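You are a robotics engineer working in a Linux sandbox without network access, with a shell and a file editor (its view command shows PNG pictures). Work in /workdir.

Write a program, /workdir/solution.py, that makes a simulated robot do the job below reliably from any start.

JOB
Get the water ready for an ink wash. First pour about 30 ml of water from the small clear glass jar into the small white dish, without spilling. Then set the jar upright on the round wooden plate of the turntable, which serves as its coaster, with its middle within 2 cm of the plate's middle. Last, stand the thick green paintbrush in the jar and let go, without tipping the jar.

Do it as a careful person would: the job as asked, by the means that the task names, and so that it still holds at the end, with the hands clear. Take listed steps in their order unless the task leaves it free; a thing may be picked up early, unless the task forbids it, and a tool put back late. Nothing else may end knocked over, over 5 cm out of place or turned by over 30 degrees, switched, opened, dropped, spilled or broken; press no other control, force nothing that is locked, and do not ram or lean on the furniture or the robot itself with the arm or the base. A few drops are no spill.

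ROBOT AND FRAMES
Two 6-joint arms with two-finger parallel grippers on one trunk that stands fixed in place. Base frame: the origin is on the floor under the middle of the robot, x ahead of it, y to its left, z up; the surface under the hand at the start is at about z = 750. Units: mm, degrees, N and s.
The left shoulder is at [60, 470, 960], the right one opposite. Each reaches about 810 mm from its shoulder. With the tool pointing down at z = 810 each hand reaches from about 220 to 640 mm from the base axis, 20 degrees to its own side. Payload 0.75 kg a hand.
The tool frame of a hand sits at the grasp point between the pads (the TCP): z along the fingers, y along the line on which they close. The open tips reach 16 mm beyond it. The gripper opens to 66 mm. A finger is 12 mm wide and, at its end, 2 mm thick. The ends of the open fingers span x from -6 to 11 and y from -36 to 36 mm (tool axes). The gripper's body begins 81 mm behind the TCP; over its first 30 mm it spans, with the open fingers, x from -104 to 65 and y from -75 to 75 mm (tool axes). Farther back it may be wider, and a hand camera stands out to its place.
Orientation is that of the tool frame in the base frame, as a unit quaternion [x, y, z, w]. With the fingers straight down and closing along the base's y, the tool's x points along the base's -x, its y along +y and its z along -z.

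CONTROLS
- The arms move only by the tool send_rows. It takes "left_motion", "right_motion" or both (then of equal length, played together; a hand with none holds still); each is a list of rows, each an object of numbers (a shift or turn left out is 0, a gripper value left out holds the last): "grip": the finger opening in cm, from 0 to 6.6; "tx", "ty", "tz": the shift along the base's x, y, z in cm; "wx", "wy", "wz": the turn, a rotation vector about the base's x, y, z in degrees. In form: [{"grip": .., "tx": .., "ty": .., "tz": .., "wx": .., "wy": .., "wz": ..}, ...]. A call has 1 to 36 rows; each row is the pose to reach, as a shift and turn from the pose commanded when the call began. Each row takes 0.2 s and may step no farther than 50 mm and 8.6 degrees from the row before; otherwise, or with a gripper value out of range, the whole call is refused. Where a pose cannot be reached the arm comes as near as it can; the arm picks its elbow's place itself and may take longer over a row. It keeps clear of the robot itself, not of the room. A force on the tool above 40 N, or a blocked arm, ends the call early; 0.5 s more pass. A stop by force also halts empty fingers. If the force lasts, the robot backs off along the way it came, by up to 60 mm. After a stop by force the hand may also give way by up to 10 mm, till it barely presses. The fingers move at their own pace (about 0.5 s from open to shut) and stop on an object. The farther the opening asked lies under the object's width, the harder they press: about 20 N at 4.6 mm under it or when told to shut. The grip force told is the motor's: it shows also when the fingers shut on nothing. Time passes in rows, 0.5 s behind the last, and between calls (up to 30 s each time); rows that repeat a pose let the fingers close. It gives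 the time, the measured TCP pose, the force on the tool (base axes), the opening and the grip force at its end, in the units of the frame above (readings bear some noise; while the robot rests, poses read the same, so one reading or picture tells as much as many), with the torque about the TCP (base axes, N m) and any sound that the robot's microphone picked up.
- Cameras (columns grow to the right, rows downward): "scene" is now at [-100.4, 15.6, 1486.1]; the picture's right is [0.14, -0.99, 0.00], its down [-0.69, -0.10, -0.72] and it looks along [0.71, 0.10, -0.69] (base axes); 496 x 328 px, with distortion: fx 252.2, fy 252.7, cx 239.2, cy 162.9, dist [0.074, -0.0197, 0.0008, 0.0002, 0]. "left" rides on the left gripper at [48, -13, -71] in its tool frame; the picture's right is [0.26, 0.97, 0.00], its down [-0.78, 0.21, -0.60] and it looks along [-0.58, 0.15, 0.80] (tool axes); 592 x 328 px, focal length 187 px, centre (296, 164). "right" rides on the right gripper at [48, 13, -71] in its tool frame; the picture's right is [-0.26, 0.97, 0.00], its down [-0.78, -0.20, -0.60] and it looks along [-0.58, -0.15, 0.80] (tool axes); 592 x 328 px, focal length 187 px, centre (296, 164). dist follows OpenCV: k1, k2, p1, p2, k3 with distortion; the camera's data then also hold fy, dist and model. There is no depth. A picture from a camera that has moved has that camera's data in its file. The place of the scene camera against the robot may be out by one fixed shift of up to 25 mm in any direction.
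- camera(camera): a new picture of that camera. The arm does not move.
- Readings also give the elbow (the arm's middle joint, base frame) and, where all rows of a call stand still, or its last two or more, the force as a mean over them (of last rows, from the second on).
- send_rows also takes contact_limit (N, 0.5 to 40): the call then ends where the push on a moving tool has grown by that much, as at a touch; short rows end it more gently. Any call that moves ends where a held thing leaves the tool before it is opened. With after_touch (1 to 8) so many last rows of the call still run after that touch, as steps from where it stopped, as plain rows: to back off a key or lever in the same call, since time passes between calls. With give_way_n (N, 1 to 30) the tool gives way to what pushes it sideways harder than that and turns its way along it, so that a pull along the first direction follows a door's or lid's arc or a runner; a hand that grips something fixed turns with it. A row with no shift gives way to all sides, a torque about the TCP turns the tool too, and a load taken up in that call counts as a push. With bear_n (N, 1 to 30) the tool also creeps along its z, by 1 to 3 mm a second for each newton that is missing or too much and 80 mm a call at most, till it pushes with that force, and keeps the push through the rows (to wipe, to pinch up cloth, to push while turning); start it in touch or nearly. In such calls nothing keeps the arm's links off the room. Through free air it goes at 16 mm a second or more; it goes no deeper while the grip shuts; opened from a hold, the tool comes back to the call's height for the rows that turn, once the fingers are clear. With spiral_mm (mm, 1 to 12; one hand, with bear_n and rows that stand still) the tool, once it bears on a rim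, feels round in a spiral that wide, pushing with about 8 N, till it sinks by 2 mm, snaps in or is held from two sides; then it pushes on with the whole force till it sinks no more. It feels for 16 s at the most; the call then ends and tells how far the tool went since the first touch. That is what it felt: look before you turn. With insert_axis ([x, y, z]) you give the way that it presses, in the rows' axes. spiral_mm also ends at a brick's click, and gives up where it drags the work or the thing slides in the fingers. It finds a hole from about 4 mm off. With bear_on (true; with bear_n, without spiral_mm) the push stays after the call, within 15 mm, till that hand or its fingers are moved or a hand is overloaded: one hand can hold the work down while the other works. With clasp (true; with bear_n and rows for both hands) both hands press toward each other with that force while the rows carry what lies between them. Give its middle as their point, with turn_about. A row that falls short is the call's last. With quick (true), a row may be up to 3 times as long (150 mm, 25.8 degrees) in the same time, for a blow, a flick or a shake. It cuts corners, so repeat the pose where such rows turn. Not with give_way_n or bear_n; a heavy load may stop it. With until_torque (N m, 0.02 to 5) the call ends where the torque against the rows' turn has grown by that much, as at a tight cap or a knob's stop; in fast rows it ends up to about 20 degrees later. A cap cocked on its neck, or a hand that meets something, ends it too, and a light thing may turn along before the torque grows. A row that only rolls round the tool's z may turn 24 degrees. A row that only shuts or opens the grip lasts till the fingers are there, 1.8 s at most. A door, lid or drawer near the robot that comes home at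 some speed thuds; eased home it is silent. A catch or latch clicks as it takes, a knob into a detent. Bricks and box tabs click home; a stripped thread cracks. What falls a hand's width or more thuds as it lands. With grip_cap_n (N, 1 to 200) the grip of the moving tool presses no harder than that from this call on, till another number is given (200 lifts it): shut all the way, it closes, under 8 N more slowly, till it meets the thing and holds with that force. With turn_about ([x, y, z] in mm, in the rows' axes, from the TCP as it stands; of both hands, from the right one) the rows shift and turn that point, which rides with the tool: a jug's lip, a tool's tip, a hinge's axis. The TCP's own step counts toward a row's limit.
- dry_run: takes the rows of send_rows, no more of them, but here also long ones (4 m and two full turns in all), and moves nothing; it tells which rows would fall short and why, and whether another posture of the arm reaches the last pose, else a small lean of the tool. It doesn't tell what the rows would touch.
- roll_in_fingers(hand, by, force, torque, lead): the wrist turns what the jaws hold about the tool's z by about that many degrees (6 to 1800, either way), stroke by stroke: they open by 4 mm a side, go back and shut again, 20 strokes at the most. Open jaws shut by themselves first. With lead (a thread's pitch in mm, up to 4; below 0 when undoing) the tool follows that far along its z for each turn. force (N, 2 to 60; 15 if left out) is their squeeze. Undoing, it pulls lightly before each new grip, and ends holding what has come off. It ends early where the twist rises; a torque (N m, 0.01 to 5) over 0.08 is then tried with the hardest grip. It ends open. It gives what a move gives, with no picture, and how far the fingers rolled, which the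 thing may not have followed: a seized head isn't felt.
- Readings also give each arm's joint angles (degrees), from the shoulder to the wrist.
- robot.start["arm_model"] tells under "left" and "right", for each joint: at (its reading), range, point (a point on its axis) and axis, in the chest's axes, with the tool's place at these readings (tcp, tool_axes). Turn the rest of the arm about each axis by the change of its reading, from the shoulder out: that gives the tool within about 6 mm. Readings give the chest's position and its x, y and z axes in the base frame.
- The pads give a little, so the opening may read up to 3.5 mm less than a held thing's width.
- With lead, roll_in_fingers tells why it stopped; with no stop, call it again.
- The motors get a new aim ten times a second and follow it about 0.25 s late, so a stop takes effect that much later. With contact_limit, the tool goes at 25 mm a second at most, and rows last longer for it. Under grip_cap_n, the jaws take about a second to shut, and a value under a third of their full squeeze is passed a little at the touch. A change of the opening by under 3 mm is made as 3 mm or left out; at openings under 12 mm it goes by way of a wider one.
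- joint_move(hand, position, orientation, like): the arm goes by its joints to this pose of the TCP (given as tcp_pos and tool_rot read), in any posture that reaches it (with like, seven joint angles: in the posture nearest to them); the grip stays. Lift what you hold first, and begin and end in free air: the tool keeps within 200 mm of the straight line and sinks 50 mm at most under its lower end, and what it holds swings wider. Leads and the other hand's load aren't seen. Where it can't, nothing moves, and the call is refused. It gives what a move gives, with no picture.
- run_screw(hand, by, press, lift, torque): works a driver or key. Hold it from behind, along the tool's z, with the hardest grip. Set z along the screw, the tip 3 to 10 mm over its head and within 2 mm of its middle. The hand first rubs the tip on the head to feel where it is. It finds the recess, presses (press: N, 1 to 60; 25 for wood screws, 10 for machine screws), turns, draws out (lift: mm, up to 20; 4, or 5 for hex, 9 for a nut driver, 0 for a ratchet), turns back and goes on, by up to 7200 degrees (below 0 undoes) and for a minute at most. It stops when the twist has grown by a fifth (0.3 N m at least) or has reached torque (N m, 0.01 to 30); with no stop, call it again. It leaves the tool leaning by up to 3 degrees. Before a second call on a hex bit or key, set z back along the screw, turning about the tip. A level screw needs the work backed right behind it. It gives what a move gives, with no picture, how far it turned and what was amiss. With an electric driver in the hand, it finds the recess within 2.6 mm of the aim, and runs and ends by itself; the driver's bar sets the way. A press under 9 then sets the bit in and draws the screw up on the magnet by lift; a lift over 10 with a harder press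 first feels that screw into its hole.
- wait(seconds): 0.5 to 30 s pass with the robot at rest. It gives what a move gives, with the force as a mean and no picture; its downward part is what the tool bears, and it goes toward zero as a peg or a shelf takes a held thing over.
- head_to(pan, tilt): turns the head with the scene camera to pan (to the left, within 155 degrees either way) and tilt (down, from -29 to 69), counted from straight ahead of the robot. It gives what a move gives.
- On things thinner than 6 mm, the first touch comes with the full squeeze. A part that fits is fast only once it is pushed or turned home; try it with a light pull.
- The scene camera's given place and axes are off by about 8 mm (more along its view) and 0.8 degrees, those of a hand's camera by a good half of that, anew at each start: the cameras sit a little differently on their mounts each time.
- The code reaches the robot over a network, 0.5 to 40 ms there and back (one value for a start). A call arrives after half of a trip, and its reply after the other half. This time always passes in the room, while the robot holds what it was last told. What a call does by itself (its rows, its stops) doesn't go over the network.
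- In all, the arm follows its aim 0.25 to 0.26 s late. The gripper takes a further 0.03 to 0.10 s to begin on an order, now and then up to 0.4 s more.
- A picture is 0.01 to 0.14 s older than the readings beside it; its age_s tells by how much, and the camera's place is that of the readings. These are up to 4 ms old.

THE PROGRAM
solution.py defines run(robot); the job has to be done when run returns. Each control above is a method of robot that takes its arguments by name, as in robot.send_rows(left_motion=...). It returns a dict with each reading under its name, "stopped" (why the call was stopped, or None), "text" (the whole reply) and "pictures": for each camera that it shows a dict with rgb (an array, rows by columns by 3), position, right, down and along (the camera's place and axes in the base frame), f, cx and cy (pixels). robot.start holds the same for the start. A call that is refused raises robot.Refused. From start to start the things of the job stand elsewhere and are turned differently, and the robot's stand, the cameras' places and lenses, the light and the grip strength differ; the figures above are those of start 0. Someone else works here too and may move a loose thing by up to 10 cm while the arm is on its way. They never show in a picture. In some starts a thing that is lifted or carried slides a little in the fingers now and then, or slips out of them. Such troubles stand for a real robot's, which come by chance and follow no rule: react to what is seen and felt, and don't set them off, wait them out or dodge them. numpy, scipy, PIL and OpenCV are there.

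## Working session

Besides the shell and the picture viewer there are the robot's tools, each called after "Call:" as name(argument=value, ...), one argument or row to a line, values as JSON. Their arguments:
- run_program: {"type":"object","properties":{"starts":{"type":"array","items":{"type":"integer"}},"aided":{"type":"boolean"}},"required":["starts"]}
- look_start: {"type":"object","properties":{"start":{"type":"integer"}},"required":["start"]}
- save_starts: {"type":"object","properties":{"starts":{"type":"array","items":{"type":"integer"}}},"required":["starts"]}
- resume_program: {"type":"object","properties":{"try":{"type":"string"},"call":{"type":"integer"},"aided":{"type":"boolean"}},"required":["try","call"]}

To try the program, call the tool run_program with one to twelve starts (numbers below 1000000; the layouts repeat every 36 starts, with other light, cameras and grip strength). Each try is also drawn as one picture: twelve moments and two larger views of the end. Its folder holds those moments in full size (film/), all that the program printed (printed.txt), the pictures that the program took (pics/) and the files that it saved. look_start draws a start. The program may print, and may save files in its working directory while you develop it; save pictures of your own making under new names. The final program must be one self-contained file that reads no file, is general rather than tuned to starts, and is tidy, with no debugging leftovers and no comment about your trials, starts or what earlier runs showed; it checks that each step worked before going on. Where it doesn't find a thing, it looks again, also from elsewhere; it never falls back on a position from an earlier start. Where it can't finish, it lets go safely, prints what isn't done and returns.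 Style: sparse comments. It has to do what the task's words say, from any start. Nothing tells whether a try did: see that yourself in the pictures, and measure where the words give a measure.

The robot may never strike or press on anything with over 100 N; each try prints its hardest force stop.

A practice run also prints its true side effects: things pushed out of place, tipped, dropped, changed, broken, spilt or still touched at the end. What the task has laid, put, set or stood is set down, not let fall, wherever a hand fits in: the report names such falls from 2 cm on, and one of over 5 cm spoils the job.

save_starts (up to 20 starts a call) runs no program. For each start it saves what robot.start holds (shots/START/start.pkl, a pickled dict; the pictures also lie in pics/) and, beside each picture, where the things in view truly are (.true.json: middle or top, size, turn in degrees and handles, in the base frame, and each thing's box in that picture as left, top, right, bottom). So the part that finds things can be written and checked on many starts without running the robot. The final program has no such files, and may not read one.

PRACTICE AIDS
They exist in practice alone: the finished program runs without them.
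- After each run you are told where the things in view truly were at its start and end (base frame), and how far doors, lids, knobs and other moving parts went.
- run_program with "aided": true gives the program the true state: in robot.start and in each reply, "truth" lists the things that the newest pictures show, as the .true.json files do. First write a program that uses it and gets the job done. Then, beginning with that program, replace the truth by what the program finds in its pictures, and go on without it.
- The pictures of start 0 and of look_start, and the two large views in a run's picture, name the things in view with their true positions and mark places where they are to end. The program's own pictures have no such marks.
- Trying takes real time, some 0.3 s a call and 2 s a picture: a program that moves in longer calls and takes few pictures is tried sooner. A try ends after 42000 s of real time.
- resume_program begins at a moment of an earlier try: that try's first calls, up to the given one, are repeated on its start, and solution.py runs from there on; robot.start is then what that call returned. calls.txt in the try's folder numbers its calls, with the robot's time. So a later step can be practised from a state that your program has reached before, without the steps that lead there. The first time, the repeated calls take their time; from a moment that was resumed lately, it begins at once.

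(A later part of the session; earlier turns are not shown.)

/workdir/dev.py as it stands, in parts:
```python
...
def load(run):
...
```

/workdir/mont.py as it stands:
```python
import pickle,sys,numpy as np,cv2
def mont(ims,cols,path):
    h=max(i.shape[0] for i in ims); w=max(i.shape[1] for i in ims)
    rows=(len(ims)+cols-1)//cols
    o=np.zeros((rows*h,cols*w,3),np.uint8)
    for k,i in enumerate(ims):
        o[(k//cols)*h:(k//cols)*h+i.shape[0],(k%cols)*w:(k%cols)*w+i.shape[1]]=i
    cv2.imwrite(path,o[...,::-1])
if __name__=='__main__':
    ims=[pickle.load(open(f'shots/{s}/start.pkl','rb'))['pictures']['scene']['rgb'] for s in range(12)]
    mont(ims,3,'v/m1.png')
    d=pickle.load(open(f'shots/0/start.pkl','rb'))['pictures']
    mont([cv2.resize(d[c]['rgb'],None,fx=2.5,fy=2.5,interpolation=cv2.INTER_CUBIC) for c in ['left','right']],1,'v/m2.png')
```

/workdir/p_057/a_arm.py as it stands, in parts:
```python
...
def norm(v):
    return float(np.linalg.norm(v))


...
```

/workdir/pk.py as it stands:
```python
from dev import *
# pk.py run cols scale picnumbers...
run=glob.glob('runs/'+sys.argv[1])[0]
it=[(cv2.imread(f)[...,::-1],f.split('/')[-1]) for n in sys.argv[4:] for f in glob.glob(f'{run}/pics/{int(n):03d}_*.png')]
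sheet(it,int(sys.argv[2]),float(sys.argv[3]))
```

View /workdir/runs/064_start387/film.png

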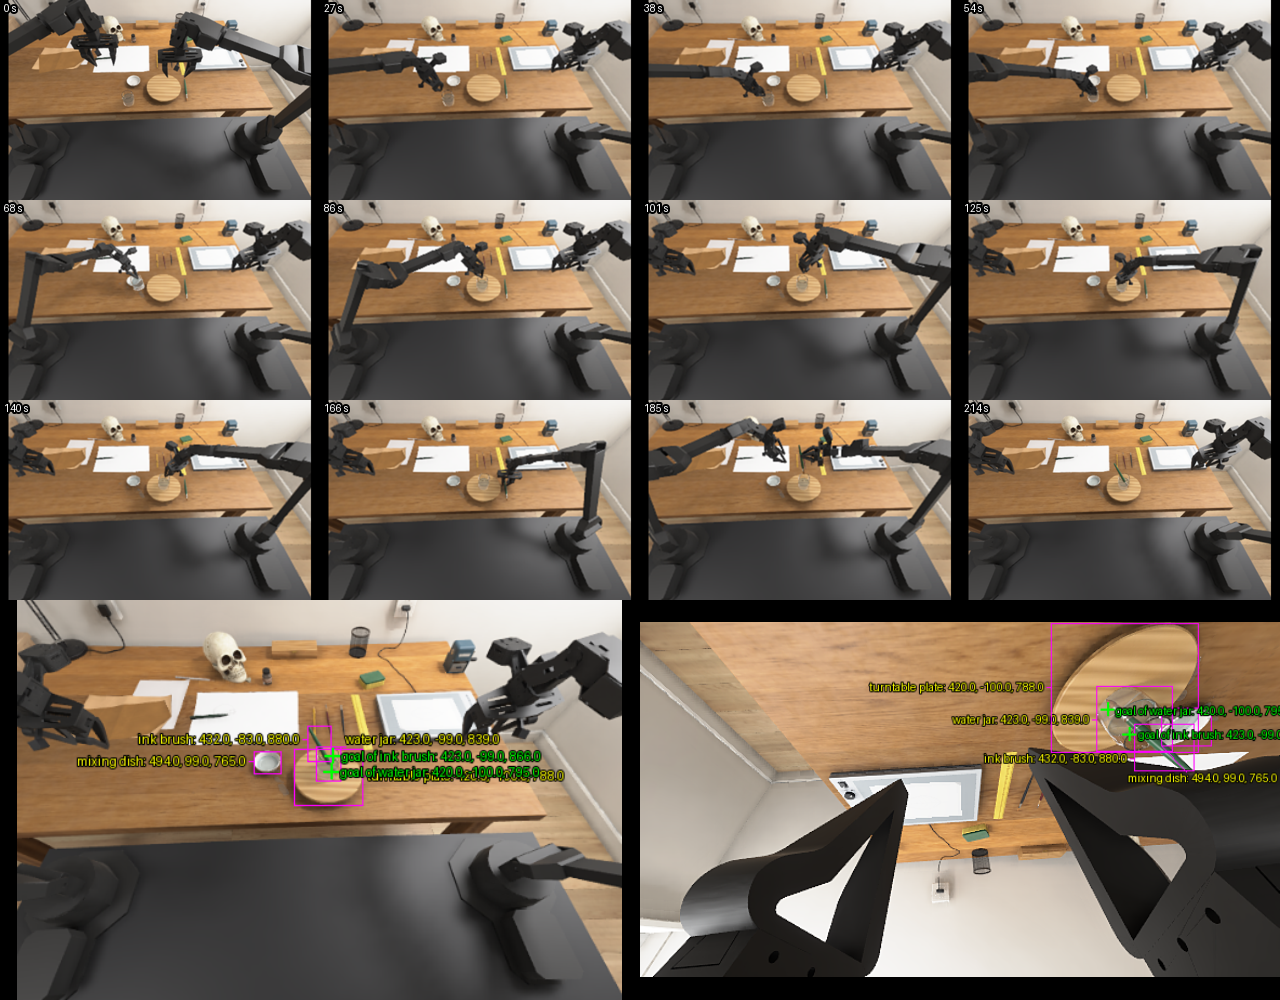

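```bash
cd /workdir && rm -f v/a.png; python3 pk.py 064_start387 3 0.8 32 35 38 41 43 47 49 52 54 64 66 71
```

```text
(no output)
```

View /workdir/v/a.png

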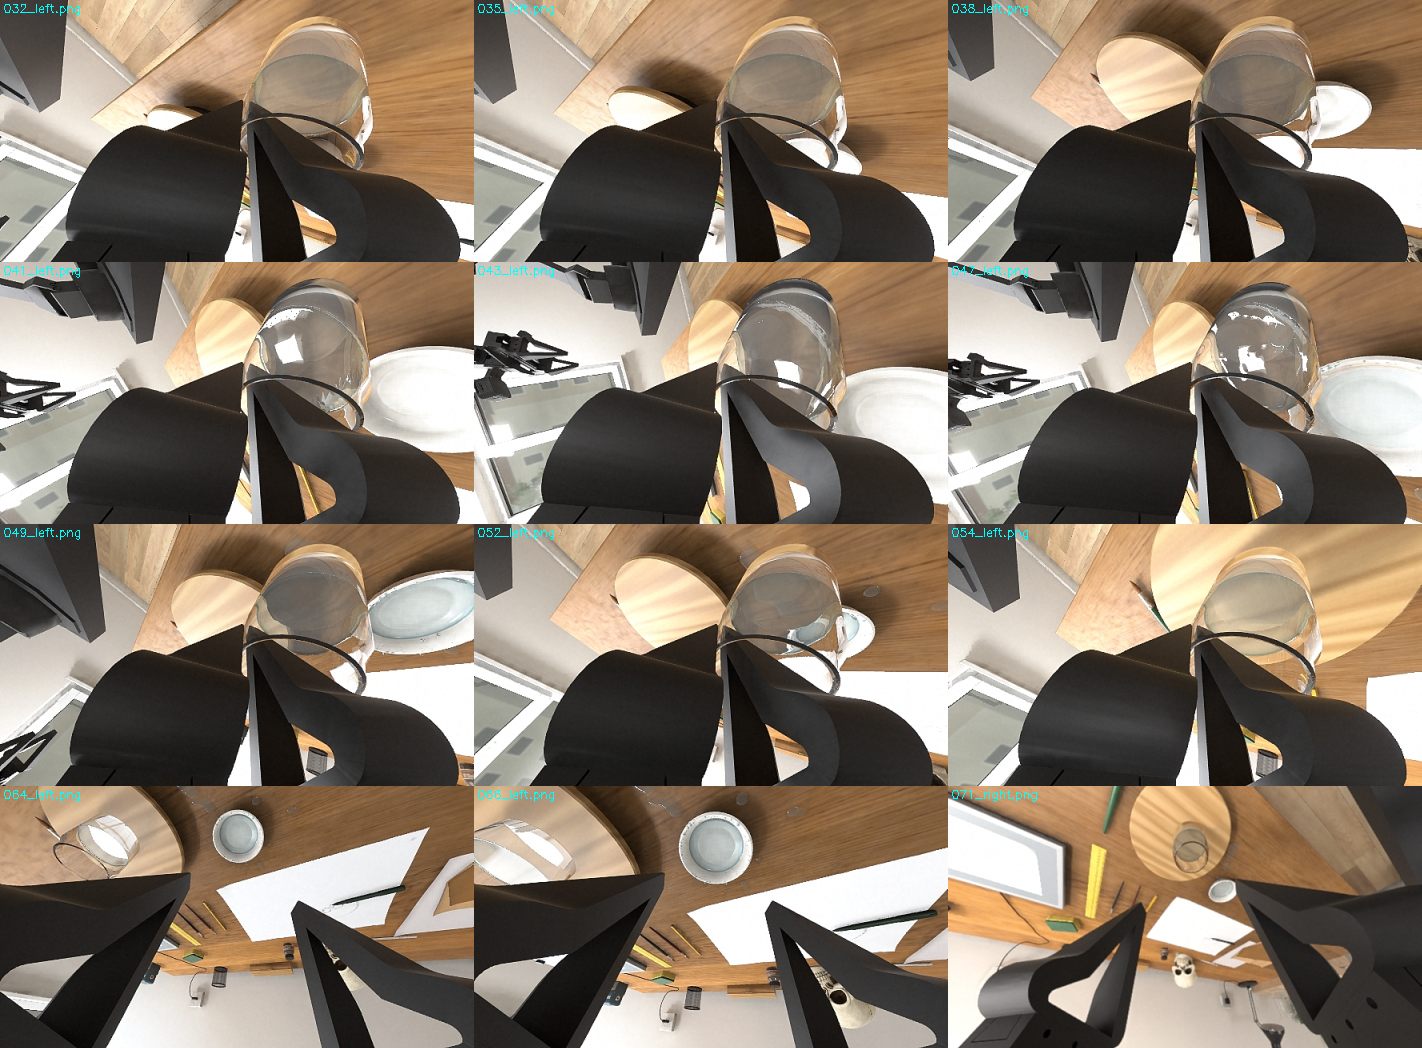

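```bash
cd /workdir && cat > t90.py <<'E'
import json,sys,cv2,glob,numpy as np
def top(run,n,cx,cy,z=750,half=160,px=0.6):
    f=glob.glob(f'runs/{run}/pics/{n:03d}_*.png')[0]
    j=json.load(open(f[:-4]+'.json')); im=cv2.imread(f)
    g=np.arange(-half,half,px)
    X,Y=np.meshgrid(-g,-g,indexing='ij')
    P=np.stack([X+cx,Y+cy,np.full_like(X,z)],-1)-np.array(j['position'])
    d=P@np.array(j['along']); u=P@np.array(j['right'])/d*j['f']+j['cx']; v=P@np.array(j['down'])/d*j['f']+j['cy']
    t=cv2.remap(im,u.astype('f4'),v.astype('f4'),cv2.INTER_CUBIC); t[d<=0]=0
    cv2.putText(t,str(n),(4,16),0,0.6,(255,255,0),2); return t
if __name__=='__main__':
    run='064_start387'
    a=np.hstack([top(run,n,480,90) for n in (64,66)])
    b=np.hstack([cv2.resize(cv2.imread(glob.glob(f'runs/{run}/pics/{n:03d}_*.png')[0])[:267,325:],(534,534),interpolation=cv2.INTER_CUBIC) for n in (43,47)])
    cv2.imwrite('v/a.png',np.vstack([a,b]))
E
rm -f v/a.png; python3 t90.py
```

```text
(no output)
```

View /workdir/v/a.png

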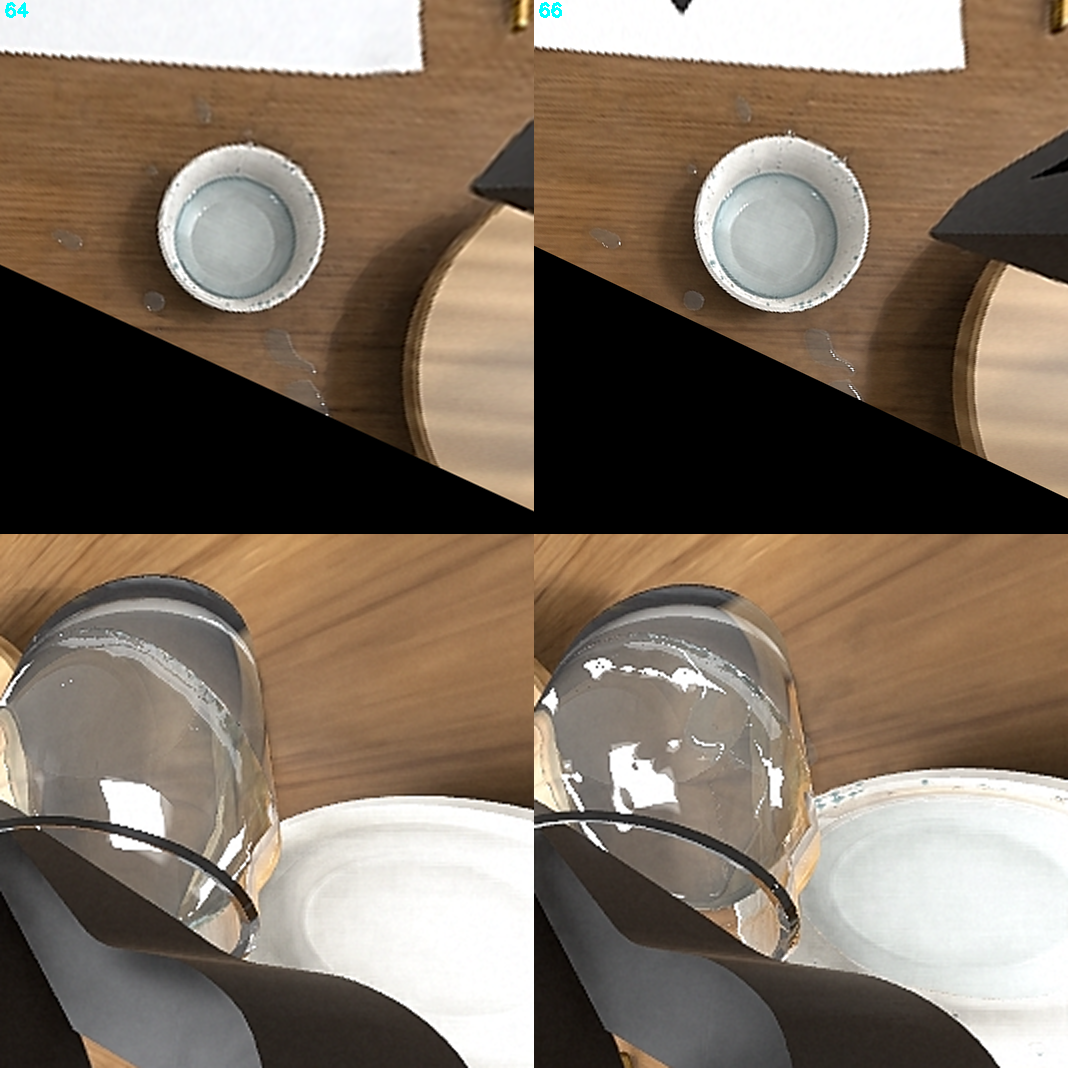

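```bash
cd /workdir && cat variants.txt | head -40; cat t52.py; cat p/x_pour.py; cat var.py | head -40; cat p/z_spy.py
```

```text
[('p_046',),('p',)]
from sh import *
import re
out=[]
for run in runs(*sys.argv[1:]):
    N=[o for k,o in notes(run) if k=='say']
    last=max([i for i,o in enumerate(N) if 'GAUGE' in o],default=None)
    if last is None: continue
    first=min(i for i,o in enumerate(N) if '] ready' in o)
    W=lambda seq:[float(o.split()[2]) for o in seq if '] water' in o and float(o.split()[3])>0.5]
    a,b=W(N[:first]),W(N[last:])
    if not b: continue
    g=float(N[last].split()[-1]); out.append((g,(np.median(b)-np.median(a))*3.57,np.median(a)))
    print(run[5:].replace('_start',':'),'%.0f/%.0f'%out[-1][:2],end='  ')
o=np.array(out); print('\n',len(o),o.mean(0),o.std(0),'diff',(o[:,1]-o[:,0]).mean(),(o[:,1]-o[:,0]).std(),np.corrcoef(o[:,0],o[:,1])[0,1])

def run(robot):
    job=Job(robot)
    c=robot.truth['mixing dish']['centre']
    if c[1]>120:
        d=job.dip
        job.dip=lambda depth,amount: d(depth,amount if job.dips else 17)
    job.attempt(job.pour,6)
def VARIANT(b,seq,look):
    seq([48,49,50,51,52],0,3); look()
    seq([58,64,65,65,65,58,50,46],0,3); look()

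import pickle as _pickle, traceback as _tb
np.set_printoptions(precision=1,suppress=True,linewidth=200)
class Spy:
    def __init__(s,r):
        s._r=r; s.start=dict(r.start); s.Refused=r.Refused; s.log=[('start',{},r.start)]; s.truth={}; s._t(r.start); s.tag=''; s.n=0
        if 'arm_model' not in s.start:
            s.start['arm_model']=MODEL0['arm_model']; s.start['chest position']=MODEL0['chest position']
    def _t(s,o):
        t=o.get('truth')
        if t:
            if isinstance(t,dict): t=t.get('things',t)
            for x in t:
                if x['name']=='ink brush' and x['size'][0]<12: continue
                s.truth[x['name']]=x
    def __getattr__(s,n):
        f=getattr(s._r,n)
        def g(**k):
            o=f(**k); s.n+=1; s.log.append((n,dict(k,tag=s.where(),bias=s.bias(k.get('camera'))),o)); s._t(o)
            if o.get('stopped'): print('   STOP',s.n,o['stopped'])
            ex=[x for x in o['text'].split('\n') if not x.startswith(('left','right','chest','head','time','stops so','stopped'))]
            if ex and n!='camera': print('   TXT',s.n,ex)
            return o
        return g
    def where(s):
        import sys
        f=sys._getframe(2); o=[]
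        while f and f.f_code.co_name!='run':
            if f.f_code.co_name not in('picture','__init__','g','follow','move','<genexpr>','settle'): o.append(f.f_code.co_name)
            f=f.f_back
        return '<'.join(o[:2])
    def bias(s,c):
        a=_ARMS.get(c); return a and (a.offsets.copy(),a.lift.copy())
    def note(s,k,v): s.log.append(('note',{'tag':k},v))
_ARMS={}
_ai=Arm.__init__
def _init(a,*x): _ai(a,*x); _ARMS[a.name]=a; globals()['SPY']=a.robot
Arm.__init__=_init
def say(*a):
    import sys
    t=' '.join(f'{x:.2f}' if isinstance(x,float) else str(x) for x in a)
    SPY.log.append(('note',{'tag':'say'},f'[{sum(n!="note" for n,_,_ in SPY.log)-1}] '+t))
_run=run
def run(robot):
    s=Spy(robot)
    try: _run(s)
    except Exception: _tb.print_exc(file=__import__('sys').stdout)
    finally: _pickle.dump(s.log,open('log.pkl','wb'))
```

```bash
cd /workdir && cat dev.py sh.py t79.py wet.py | head -120; ls runs | sed 's/_start.*//' | uniq -c | tr '\n' ' '
```

```text
import pickle,glob,sys,types,importlib,numpy as np,cv2
from mont import mont
np.set_printoptions(precision=1,suppress=True,linewidth=220)
def code(*parts):
    m=types.ModuleType('sol'); exec(compile(''.join(open(f'p/{p}.py').read() for p in parts),'sol','exec'),m.__dict__); return m
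class Rec: pass
def load(run):
    L=pickle.load(open(f'{run}/log.pkl','rb')); st={}; T={}; out=[]
    start=L[0][2]
    for i,(n,k,o) in enumerate(L):
        if n=='note': continue
        st={**st,**o}
        t=o.get('truth')
        if t:
            if isinstance(t,dict): t=t.get('things',t)
            T={**T,**{x['name']:x for x in t if not(x['name']=='ink brush' and x['size'][0]<12)}}
        if n=='camera':
            r=Rec(); r.i=i; r.tag=k['tag']; r.cam=k['camera']; r.pic=o['pictures'][r.cam]; r.rgb=r.pic['rgb']; r.st=st; r.T=T; r.run=run; r.bias=k.get('bias'); r.start=start; r.name=f"{run.split('/')[-1]}:{i}:{r.tag}"; out.append(r)
    return out
def notes(run): return [(k['tag'],o) for n,k,o in pickle.load(open(f'{run}/log.pkl','rb')) if n=='note']
def runs(*pats): return sorted([r for p in pats for r in glob.glob(f'runs/{p}*') if glob.glob(r+'/log.pkl')],key=lambda r:(r[5:8],int(r.split('start')[1])))
def sheet(items,cols,sc=1,box=None,path='v/a.png'):
    ims=[]
    for im,label in items:
        if box: im=im[box[1]:box[3],box[0]:box[2]]
        im=cv2.resize(np.ascontiguousarray(im).astype(np.uint8),None,fx=sc,fy=sc,interpolation=cv2.INTER_CUBIC if sc>1 else cv2.INTER_AREA)
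        cv2.putText(im,label,(3,12),0,.4,(0,255,255),1); ims.append(im)
    mont(ims,cols,path)
def arm_of(S,r):
    rob=types.SimpleNamespace(start=r.start if 'arm_model' in r.start else pickle.load(open('shots/0/start.pkl','rb')))
    a=S.Arm(rob,r.cam,dict(r.st)); a.picture=lambda:r.rgb
    return a
_M={}
def view(S,r):
    key=(r.run,r.cam)
    if key not in _M:
        import os
        f=f'{r.run}/mount_{r.cam}.npy'
        if not os.path.exists(f):
            rs=[x for x in load(r.run) if x.cam==r.cam and x.st[r.cam+'_gripper_width']>27][:7]
            np.save(f,np.median([S.View(arm_of(S,x)).arm.mounts[0] for x in rs],0))
        _M[key]=np.load(f)
    a=arm_of(S,r); a.mounts=[_M[key]]*7
    if r.bias is not None and r.bias[0].shape==(6,): a.offsets,a.lift=r.bias
    return S.View(a)
from dev import *
# sh.py run cols scale callnumbers...
def calls(run):
    L=pickle.load(open(f'{run}/log.pkl','rb')); m={}; n=-1
    for i,(k,_,_) in enumerate(L):
        if k!='note': n+=1
        m[i]=n
    return m
def recs(run):
    m=calls(run); R=load(run)
    for r in R: r.n=m[r.i]; r.name=f"{run.split('/')[-1]}:{r.n}:{r.tag[:14]}"
    return R
if __name__=='__main__':
    run=runs(sys.argv[1])[0]; want=list(map(int,sys.argv[4:]))
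    sheet([(r.rgb,r.name) for r in recs(run) if r.n in want],int(sys.argv[2]),float(sys.argv[3]))
from dev import *
import re
it=[]; it2=[]
for run in sorted(glob.glob(f'runs/{sys.argv[1]}_*')):
    P=sorted(glob.glob(run+'/pics/*.png'))[3:]
    i=[k for k,f in enumerate(P) if 'right' in f][0]
    s=run.split('start')[1]
    it.append((cv2.imread(P[i-1])[0:200,196:436,::-1],s+' dish'))
    L=[f for f in P if 'left' in f][-1]
    it.append((cv2.imread(L)[0:200,176:416,::-1],s+' end'))
sheet(it,6,1.0)
from sh import *
import re
S=code('a_arm','b_view','c_ring')
def plan(r,c):
    v=view(S,r); s=max(S.DISH.find(v,c,100),key=lambda s:s.seen)
    out=v.arm.outward(c); R=S.turn(S.swing(S.UP,s.normal)); g=np.arange(-125,125.)
    P=s.centre+(g[None,:,None]*np.cross(S.UP,out)+g[:,None,None]*out-27*S.UP)@R.T
    px=v.pixels(P); ok=S.sample(v.free,px)>.99
    m=np.zeros(v.grey.shape,np.float32); cv2.fillConvexPoly(m,np.int32(v.pixels(S.circles(s.centre,s.normal,46.5,48)).round()),1)
    return S.sample(v.rgb,px),ok&(S.sample(m,px)<.01)
it=[]; rows=[]
for run in runs(*sys.argv[1:]):
    N=[o for k,o in notes(run) if k=='say']
    var=next((o.split('VAR')[1] for o in N if 'VAR' in o),''); G=[o.split()[-1] for o in N if 'GAUGE' in o]
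    rd=[re.findall(r'[\d.]+',o)[1:6] for o in N if '] ready' in o]; err=[o.split('error')[1] for o in N if 'jar-dish' in o]
    rs=[r for r in recs(run) if r.tag.startswith('search<gauge')]; c=np.array(rs[-1].T['mixing dish']['centre'],float)
    def close(r):
        v=view(S,r); return S.norm(v.eye-c)<250 and S.DISH.find(v,c,60)
    a=next(r for r in rs if close(r)); b=rs[-1]
    (A,ma),(B,mb)=plan(a,c),plan(b,c); m=ma&mb
    la,lb=(np.log(cv2.GaussianBlur(x,(0,0),1.2)+15) for x in(A,B))
    W=np.eye(2,3,dtype=np.float32)
    try: W=cv2.findTransformECC(lb.mean(2),la.mean(2),W,cv2.MOTION_AFFINE,(3,50,1e-5),np.uint8(cv2.erode(np.uint8(m),np.ones((9,9)))),3)[1]
    except cv2.error: pass
    la=cv2.warpAffine(la,W,(250,250),flags=cv2.INTER_LINEAR+cv2.WARP_INVERSE_MAP,borderMode=cv2.BORDER_REPLICATE)
    m=cv2.erode(np.uint8(m),np.ones((3,3)))>0
    d=(lb-la); d=d[...,2]-d[...,0]; d=(d-np.median(d[m]))*m
    w=cv2.morphologyEx(np.uint8(d>.07),cv2.MORPH_OPEN,np.ones((3,3)))
    im=np.clip(B*(1+.0*d[...,None]),0,255); im[w>0]=im[w>0]*.4+np.array([0,255,255])*.6
    it.append((var,im,run[5:8]+':'+run.split('start')[1]+' %d'%w.sum()))
    rows.append((var,run[5:],int(w.sum()),G,rd[-1] if rd else '',err[-1] if err else ''))
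for r in sorted(rows): print(*r)
it.sort(key=lambda x:x[0])
sheet([x[1:] for x in it],4,1.3)
      1 003       1 004       1 005       2 006       1 007       1 008       1 009       1 010       6 011       1 012       1 013       3 014       1 015       4 016       2 017       4 018      12 019       8 020      10 021       1 022       8 023       6 024       6 025      12 026       1 027      12 028      12 029      12 030       8 031       8 032      10 033       8 034       1 035      12 036       4 037       6 038      12 039      12 040      12 041       4 042       6 043      12 044      12 045      12 046       4 047       8 048       6 049       6 050      12 051       1 052       8 053      12 054       2 055       4 056      12 057       1 058       1 059       1 060       1 061       1 062       1 063      12 064 
```

```bash
cd /workdir && cat p/b_view.py p/c_ring.py; cat runs/064_start387/pics/043_left.json
```

```text
FOCUS, CENTRE = 187.3, vec(295.5, 163.5)
# A finger's two tip corners, a point on each of its long edges and its bulging root,
# in tool axes, with y counted from its inner face.
FINGER = np.array([[8.3, 0.6, 16.8], [-1.3, 0, 15.2], [17.5, 21.7, -30], [-21, 5.4, -40],
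                   [25, 32, -46], [14, 32, -52], [20, 24, -69], [34, 9, -60], [-23, 11, -107]])


def sample(image, pixels):
    places = pixels.reshape(-1, 2).astype(np.float32)
    padded = np.resize(places, (len(places) // 1024 + 1, 1024, 2))
    values = cv2.remap(image, padded, None, cv2.INTER_LINEAR, borderMode=cv2.BORDER_REPLICATE)
    return values.reshape(-1, *image.shape[2:])[:len(places)].reshape(pixels.shape[:-1] + image.shape[2:])


def peaks(scores, steps):
    """Place and height of the best score in each row."""
    best = np.clip(scores.argmax(-1), 1, len(steps) - 2)
    a, b, c = (np.take_along_axis(scores, best[..., None] + i, -1)[..., 0] for i in (-1, 0, 1))
    return steps[best] + np.clip((a - c) / 2 / np.minimum(a - 2 * b + c, -1e-9), -1, 1) * (steps[1] - steps[0]), b


def fingers(width):
    finger = FINGER + vec(0, width / 2, 0)
    return finger, finger * vec(1, -1, 1)


class View:
    """A hand camera's picture. Its places are those that the arm's readings give them from this pose."""

    def __init__(self, arm):
        self.arm = arm
        self.rgb = arm.picture().astype(np.float32)
        self.grey = np.log(self.rgb.mean(2) + 15)
        self.blue = np.log(self.rgb[..., 2] + 15)
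        self.red = np.log(self.rgb[..., 0] + 15)
        self.tint = self.blue - self.red
        self.tcp, self.tool = arm.pose()
        if arm.width() > 27 and len(arm.mounts) < 7:
            arm.mounts.append(self.find_mount())
        self.place(np.median(arm.mounts, 0))

    def place(self, mount):
        side = self.arm.side
        camera = axes(vec(-0.5765, 0.1535 * side, 0.8025), vec(0.2565 * side, 0.9665, 0))
        self.eye = self.tcp + self.tool @ (vec(48, -13 * side, -71) + mount[:3])
        self.axes = self.tool @ turn(mount[3:]) @ camera
        self.free = np.ones(self.grey.shape, np.float32)
        for finger in fingers(self.arm.width()):
            outline = np.int32(self.pixels(self.tcp + finger @ self.tool.T).round())
            for part in (outline[:4], outline[2:]):
                cv2.fillConvexPoly(self.free, cv2.convexHull(part), 0)
        self.free = cv2.erode(self.free, np.ones((7, 7)), borderValue=0)

    def pixels(self, points):
        local = (points - self.eye) @ self.axes
        return FOCUS * local[..., :2] / np.maximum(local[..., 2:], 1) + CENTRE

    def shows(self, points):
        """Which points are in the picture and not behind a finger."""
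        pixels, local = self.pixels(points), (points - self.tcp) @ self.tool
        in_front = (local[..., 0] > 12) & (np.linalg.norm(local, axis=-1) < 70)
        return in_front & (np.abs(pixels - CENTRE) < CENTRE).all(-1) | (sample(self.free, pixels) > 0.5)

    def beside(self, point, other):
        """How far the other point lies from the line of sight through this one."""
        return norm(np.cross(unit(point - self.eye), other - self.eye))

    def across(self, points, along, outward):
        """Pixels of points on a line, and the line's normals there."""
        pixels = self.pixels(points)
        normals = (self.pixels(points + 0.1 * along) - pixels)[..., ::-1] * vec(1, -1)
        normals *= np.sign(np.sum(normals * (self.pixels(points + 0.1 * outward) - pixels), -1, keepdims=True))
        return pixels, normals / (np.linalg.norm(normals, axis=-1, keepdims=True) + 1e-12)

    def find_mount(self):
        """How the camera sits on the hand, from the outline of the open fingers."""
        edges = [(f[i] + part * (f[j] - f[i]), f[j] - f[i], f[i] + f[j] - 2 * f[:4].mean(0))
                 for f in fingers(self.arm.width())
                 for i, j, parts in ((0, 1, (0.25, 0.75, 5)), (0, 2, (0.063, 0.47, 14)), (1, 3, (0.06, 0.6, 14)))
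                 for part in np.linspace(*parts)]
        points, along, outward = np.transpose(edges, (1, 0, 2)) @ self.tool.T
        points = points + self.tcp
        self.place(np.zeros(6))
        normals = self.across(points, along, outward)[1]
        centre = self.eye

        def drawn(mount):
            moved = (points - centre - self.tool @ mount[:3]) @ self.tool @ turn(mount[3:]) @ self.tool.T
            return self.pixels(centre + moved)

        shifts = np.mgrid[-16:17, -12:13, -15:16:3].reshape(3, -1).T
        pixels = self.pixels(points - (shifts @ self.tool.T)[:, None])
        contrast = sample(self.grey, pixels + 2 * normals) - sample(self.grey, pixels - 2 * normals)
        mount = np.r_[shifts[np.clip(contrast, -0.5, 0.5).mean(1).argmax()], 0, 0, 0].astype(float)
        for reach in (4, 2.5):
            steps = np.arange(-reach, reach + 0.1, 0.5)
            pixels = drawn(mount)[:, None] + steps[:, None] * normals[:, None]
            outside, inside = (sample(self.rgb.mean(2), pixels + way * normals[:, None]) for way in (1, -1))
            offsets, strength = peaks(outside - inside, steps)
            found = drawn(mount) + offsets[:, None] * normals
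            mount = least_squares(lambda m: np.r_[np.sum((drawn(m) - found) * normals, 1)[strength > 8], 1.5 * m[3:]],
                                  mount, loss="soft_l1", f_scale=0.4).x
        return mount


def circles(centres, normals, radius, count):
    """Points round the circles, counterclockwise about their normals."""
    u = np.cross(normals, vec(0.6, 0.8, 0))
    u /= np.linalg.norm(u, axis=-1, keepdims=True)
    angles = np.arange(count)[:, None] * 360 / count
    spokes = cos(angles) * u[..., None, :] + sin(angles) * np.cross(normals, u)[..., None, :]
    return centres[..., None, :] + np.asarray(radius)[..., None, None] * spokes


def outline(view, points):
    """Pixels of closed curves seen from above, their outward normals and which of them show."""
    pixels = view.pixels(points)
    normals = (np.roll(pixels, -1, -2) - np.roll(pixels, 1, -2))[..., ::-1] * vec(-1, 1)
    return pixels, normals / (np.linalg.norm(normals, axis=-1, keepdims=True) + 1e-9), view.shows(points)


def scores(view, cue, points):
    pixels, normals, shown = outline(view, points)
    total = np.sum(np.clip(cue(view, pixels, normals), -0.3, 1) * shown, -1)
    return total / np.maximum(shown.sum(-1), 0.6 * points.shape[-2])


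def trace(view, cue, points, reach):
    """Find a curve near these points. Gives its misses for other points, and how many could show."""
    pixels, normals, shown = outline(view, points)
    steps = np.arange(-reach, reach + 0.1, 0.5)
    offsets, strength = peaks(cue(view, pixels[:, None] + steps[:, None] * normals[:, None], normals[:, None]), steps)
    found, good = pixels + offsets[:, None] * normals, shown & (strength > 0.5)
    return lambda others: np.sum((view.pixels(others) - found) * normals, 1)[good], max(shown.sum(), 0.6 * len(points))


def softened(misses):
    return np.sign(misses) * np.sqrt(np.log1p((misses / 0.7) ** 2))


def dark_line(view, pixels, normals):
    beside = np.minimum(sample(view.grey, pixels + 3 * normals), sample(view.grey, pixels - 3 * normals))
    return (beside - sample(view.grey, pixels)) / 0.12


def white_inside(view, pixels, normals):
    inside, outside, beyond = (sample(view.blue, pixels + step * normals) for step in (-1.5, 1.5, 6))
    white = sample(view.tint, pixels - 3 * normals) > -0.25
    return np.minimum(inside - outside, 2 * (inside - beyond)) * white / 0.35


def light_inside(view, pixels, normals):
    return (sample(view.grey, pixels - 2 * normals) - sample(view.grey, pixels + 2 * normals)) / 0.1


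def water_inside(view, pixels, normals):
    """Water is darker in red, or bluer, than what lies round it."""
    total = 0
    for image in (-view.red, view.tint):
        inner, inside, outside = (sample(image, pixels + step * normals) for step in (-5, -1.25, 1.25))
        total = total + np.maximum(np.minimum(inside - outside, 2 * (inner - outside)), 0)
    return total / 0.11


Sight = namedtuple("Sight", "centre normal seen depth wet")


class Round:
    """A kind of thing that is known by the circle at its top, and by the edge of the water in it."""

    def __init__(self, name, radius, height, cue, water_cue=None, bore=None):
        self.name, self.radius, self.height, self.cue = name, radius, height, cue
        self.water_cue, self.bore = water_cue, bore

    def water(self, centre, normal, depth, count, level):
        """The water's edge: square to the thing's axis, or else `level`."""
        middle = centre - np.multiply.outer(depth, normal)
        points = circles(middle, normal, np.interp(depth, *self.bore), count)
        return points - level * (points - middle[..., None, :])[..., 2:] * normal / normal[2]

    def volume(self, depth):
        depths = np.linspace(depth, self.bore[0][-1], 50)
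        return np.pi * np.mean(np.interp(depths, *self.bore) ** 2) * (depths[-1] - depth) / 1000

    def fit(self, view, centre, normal, expected=UP, tilt=3.0, depth=None, pinched=False):
        """Fit the rim, and with a `depth` the water too. A pinched thing has its wall at the outer pad."""
        cues = [self.cue] if depth is None else [self.cue, self.water_cue]

        def curves(x):
            normal = turn(x[3:6]) @ expected
            rim = circles(x[:3], normal, self.radius, 96)
            return [rim] + [self.water(x[:3], normal, d, 96, pinched) for d in x[6:]]

        def misses(x):
            return [miss(points) for (miss, _), points in zip(traces, curves(x))]

        def priors(x):
            inward = view.tool[:, 1] * view.arm.side
            off_pad = ((curves(x)[0] - view.tcp) @ inward).min() + view.arm.width() / 2 + 0.4 if pinched else 0
            return np.r_[x[3:6] / tilt, (x[:3] - centre) / 30, 1.5 * off_pad]

        x = np.r_[centre, swing(expected, normal), [] if depth is None else depth]
        for reach in (5, 3, 2) if depth is None else (3, 2):
            traces = [trace(view, cue, points, reach) for cue, points in zip(cues, curves(x))]
            x = least_squares(lambda x: np.r_[softened(np.concatenate(misses(x))), priors(x)], x, max_nfev=15).x
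        seen = [np.sum(np.abs(miss) < 1) / count for miss, (_, count) in zip(misses(x), traces)]
        return Sight(x[:3], turn(x[3:6]) @ expected, seen[0], *((x[6], seen[1]) if len(cues) > 1 else (None, 0)))

    def follow(self, view, centre, normal, shifts, pivot=np.zeros(3), turns=np.zeros((1, 3)), **options):
        """The best sight near this one, among these shifts and these turns about the pivot."""
        guesses = []
        for R in turn(turns):
            centres = pivot + R @ (centre - pivot) + shifts
            merit = scores(view, self.cue, circles(centres, R @ normal, self.radius, int(self.radius)))
            guesses.append((merit.max(), centres[merit.argmax()], R @ normal))
        guesses.sort(key=lambda guess: -guess[0])
        return max((self.fit(view, c, n, normal, **options) for _, c, n in guesses[:3]), key=lambda s: s.seen)

    def gauge(self, view, sight, depths=None, turns=np.zeros((1, 3)), pinched=False):
        """The sight with the water's depth below the rim, and the axis, among these turns, that suits the water."""
        depths, guesses = np.arange(self.bore[0][0], self.bore[0][-1], 0.5) if depths is None else depths, []
        for normal in turn(turns) @ sight.normal:
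            merit = scores(view, self.water_cue, self.water(sight.centre, normal, depths, 64, pinched))
            guesses.append((merit.max(), normal, depths[merit.argmax()]))
        guesses.sort(key=lambda guess: -guess[0])
        return max((self.fit(view, sight.centre, n, sight.normal, depth=d, pinched=pinched) for _, n, d in guesses[:3]),
                   key=lambda s: s.seen + s.wet)

    def find(self, view, near=None, within=None, floor=TABLE):
        """The likeliest sights of the thing standing upright on `floor`, anywhere in reach unless `within` is given."""
        top = floor + self.height
        near, within = (vec(*near[:2], top), within) if within else (vec(480, 50, top), 400)
        grid = np.arange(-within, within, 1 + max(view.eye[2] - top, 60) / 130 * (self.radius / 30) ** 0.5)
        places = near + np.stack(np.meshgrid(grid, grid, [0]), -1).reshape(-1, 3)
        u, v = view.pixels(places).T
        reach = min(420 + self.radius, (view.eye[2] - top) / sin(25))
        places = places[(u > 0) & (u < 592) & (v > -10) & (v < 260) & (places[:, 0] < 790)
                        & (np.linalg.norm(places - view.eye, axis=1) < reach)]
        if not len(places):
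            return []
        layers = [view.eye + (places - view.eye) * scale for scale in (0.88, 0.92, 0.96, 1, 1.04, 1.08, 1.13)]
        merit = np.concatenate([scores(view, self.cue, circles(layer, UP, self.radius, 32)) for layer in layers])
        centres, sights = np.concatenate(layers), []
        for _ in range(4):
            best = centres[merit.argmax()]
            merit[np.linalg.norm(view.pixels(centres) - view.pixels(best), axis=1) < 4] = -1
            sights.append(self.fit(view, best, UP))
        return [s for s in sights if s.normal[2] > cos(9) and abs(s.centre[2] - top) < 40]


JAR = Round("jar", 30, 87, dark_line, water_inside, ([14, 72], [33.7, 33.7]))
DISH = Round("dish", 44.5, 27, white_inside, water_inside, ([6, 15, 18.5, 21.3], [38.6, 33.6, 30, 24]))
PLATE = Round("plate", 108, 44, light_inside)
{"position": [432.3, 143.1, 919.9], "right": [0.2531, 0.4459, -0.8586], "down": [0.9644, -0.0465, 0.2602], "along": [0.0762, -0.8939, -0.4418], "f": 187.3, "cx": 296.0, "cy": 164.0, "age_s": 0.026}
```

```bash
cd /workdir && cat > t91.py <<'E'
import json,sys,cv2,glob,numpy as np
from mont import mont
def cam(f):
    j=json.load(open(f[:-4]+'.json')); return j,cv2.imread(f)
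def warp(j,im,P):
    P=P-np.array(j['position'])
    d=P@np.array(j['along']); u=P@np.array(j['right'])/d*j['f']+j['cx']; v=P@np.array(j['down'])/d*j['f']+j['cy']
    t=cv2.remap(im,u.astype('f4'),v.astype('f4'),cv2.INTER_CUBIC); t[d<=0]=0; return t
def dish(j,im):
    e=np.array(j['position']); R=np.array([j['right'],j['down'],j['along']])
    b=cv2.GaussianBlur(im.astype('f4'),(0,0),1.5); w=np.log(b[...,0]+15)-np.log(b[...,2]+15)
    m=np.uint8((w>-0.2)&(b.mean(2)>70)); m=cv2.morphologyEx(m,cv2.MORPH_OPEN,np.ones((5,5)))
    n,l,st,c=cv2.connectedComponentsWithStats(m)
    ks=[k for k in range(1,n) if 900<st[k,4]<12000]
    k=min(ks,key=lambda k:np.hypot(c[k][0]-290,c[k][1]-75))
    r=np.array([(c[k][0]-j['cx'])/j['f'],(c[k][1]-j['cy'])/j['f'],1])@R
    return e+r*(775-e[2])/r[2]
tiles=[]
for pat in sys.argv[1:]:
  for run in sorted(glob.glob(f'runs/{pat}*')):
    P=sorted(glob.glob(run+'/pics/*.png'))[3:]
    i=[k for k,f in enumerate(P) if 'right' in f]; i=i[0] if i else len(P)
    j,im=cam(P[i-1])
    try: c=dish(j,im)
    except Exception: continue
    out=c[:2]-[60,470]; D=np.linalg.norm(out); out=np.r_[out/D,0]; left=np.cross([0,0,1],out)
    a=np.arange(-90,150,1.0); b=np.arange(-90,90,1.0)
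    G=np.array([c[0],c[1],750])-a[None,:,None]*left-b[:,None,None]*out
    t=warp(j,im,G)
    g=t.astype('f4'); ref=cv2.medianBlur(t,41).astype('f4')
    t=np.uint8(np.clip(128+(g-ref)/(ref+10)*300,0,255)) if 'E' in __import__('os').environ else t
    cv2.putText(t,f"{run.split('start')[1]} D{D:.0f}",(3,12),0,.45,(255,255,0),1); tiles.append(t[...,::-1])
mont(tiles,6,'v/a.png')
E
rm -f v/a.png; E=1 python3 t91.py 057 064 054
```

```text
(no output)
```

View /workdir/v/a.png

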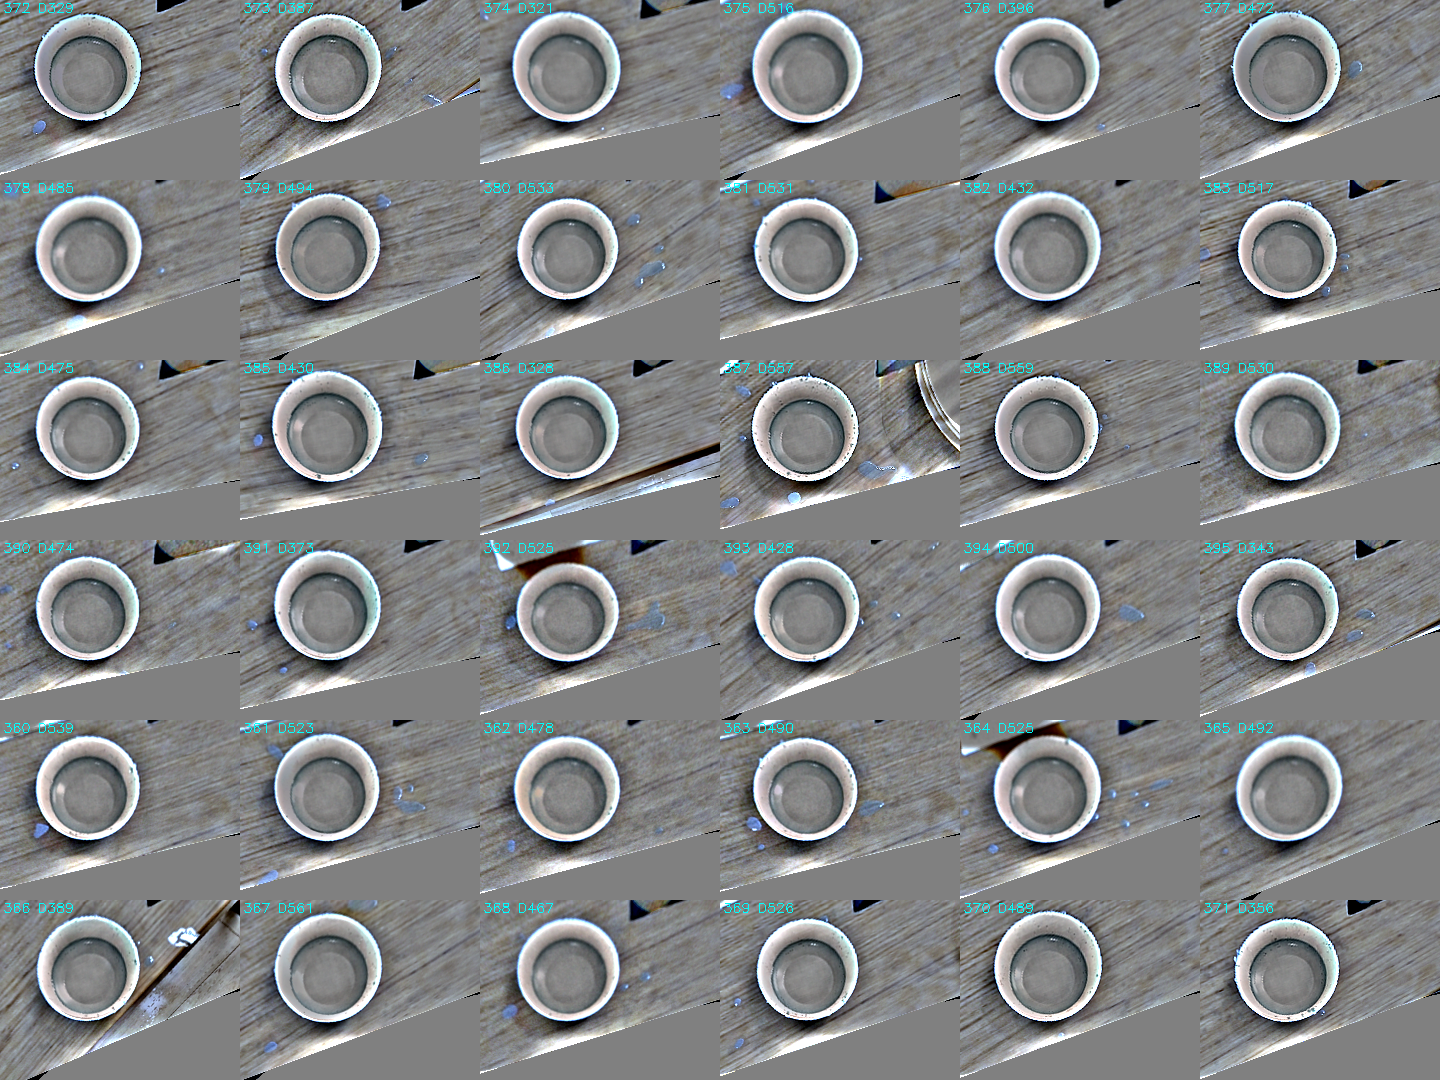

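```bash
cd /workdir && python3 - <<'E'
import glob
print([r[5:] for r in sorted(glob.glob('runs/*')) if int(r.split('start')[1])%36==27])
E
rm -f v/a.png; E=1 python3 t91.py $(python3 - <<'E'
import glob
print(' '.join(r[5:] for r in sorted(glob.glob('runs/*')) if int(r.split('start')[1])%36==27 and int(r[5:8])>=25))
E
) 051 046; for r in runs/064*; do echo -n "${r#runs/064_}: "; awk '{print $2,$4}' $r/calls.txt | python3 -c "
import sys
L=[l.split() for l in sys.stdin]; t=[float(a) for a,b in L]
print([round(t[i]-t[i-1],1) for i in range(1,len(L)-3) if 3.4<t[i]-t[i-1]<4.2 and L[i-1][1]=='send_rows' and L[i][1]=='send_rows' and 50<t[i]<130])"; done
```

```text
['020_start63', '021_start63', '021_start99', '023_start135', '023_start27', '023_start63', '023_start99', '024_start135', '024_start171', '024_start207', '024_start27', '024_start63', '024_start99', '025_start135', '025_start171', '025_start207', '025_start27', '025_start63', '025_start99', '036_start315', '038_start315', '039_start315', '044_start315', '051_start351', '064_start387']
start384: [3.8]
start385: [3.7]
start386: []
start387: [3.7]
start388: [3.8]
start389: [3.8]
start390: [3.7]
start391: [3.7]
start392: [3.7]
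start393: [3.8]
start394: [3.7]
start395: [3.9]
```

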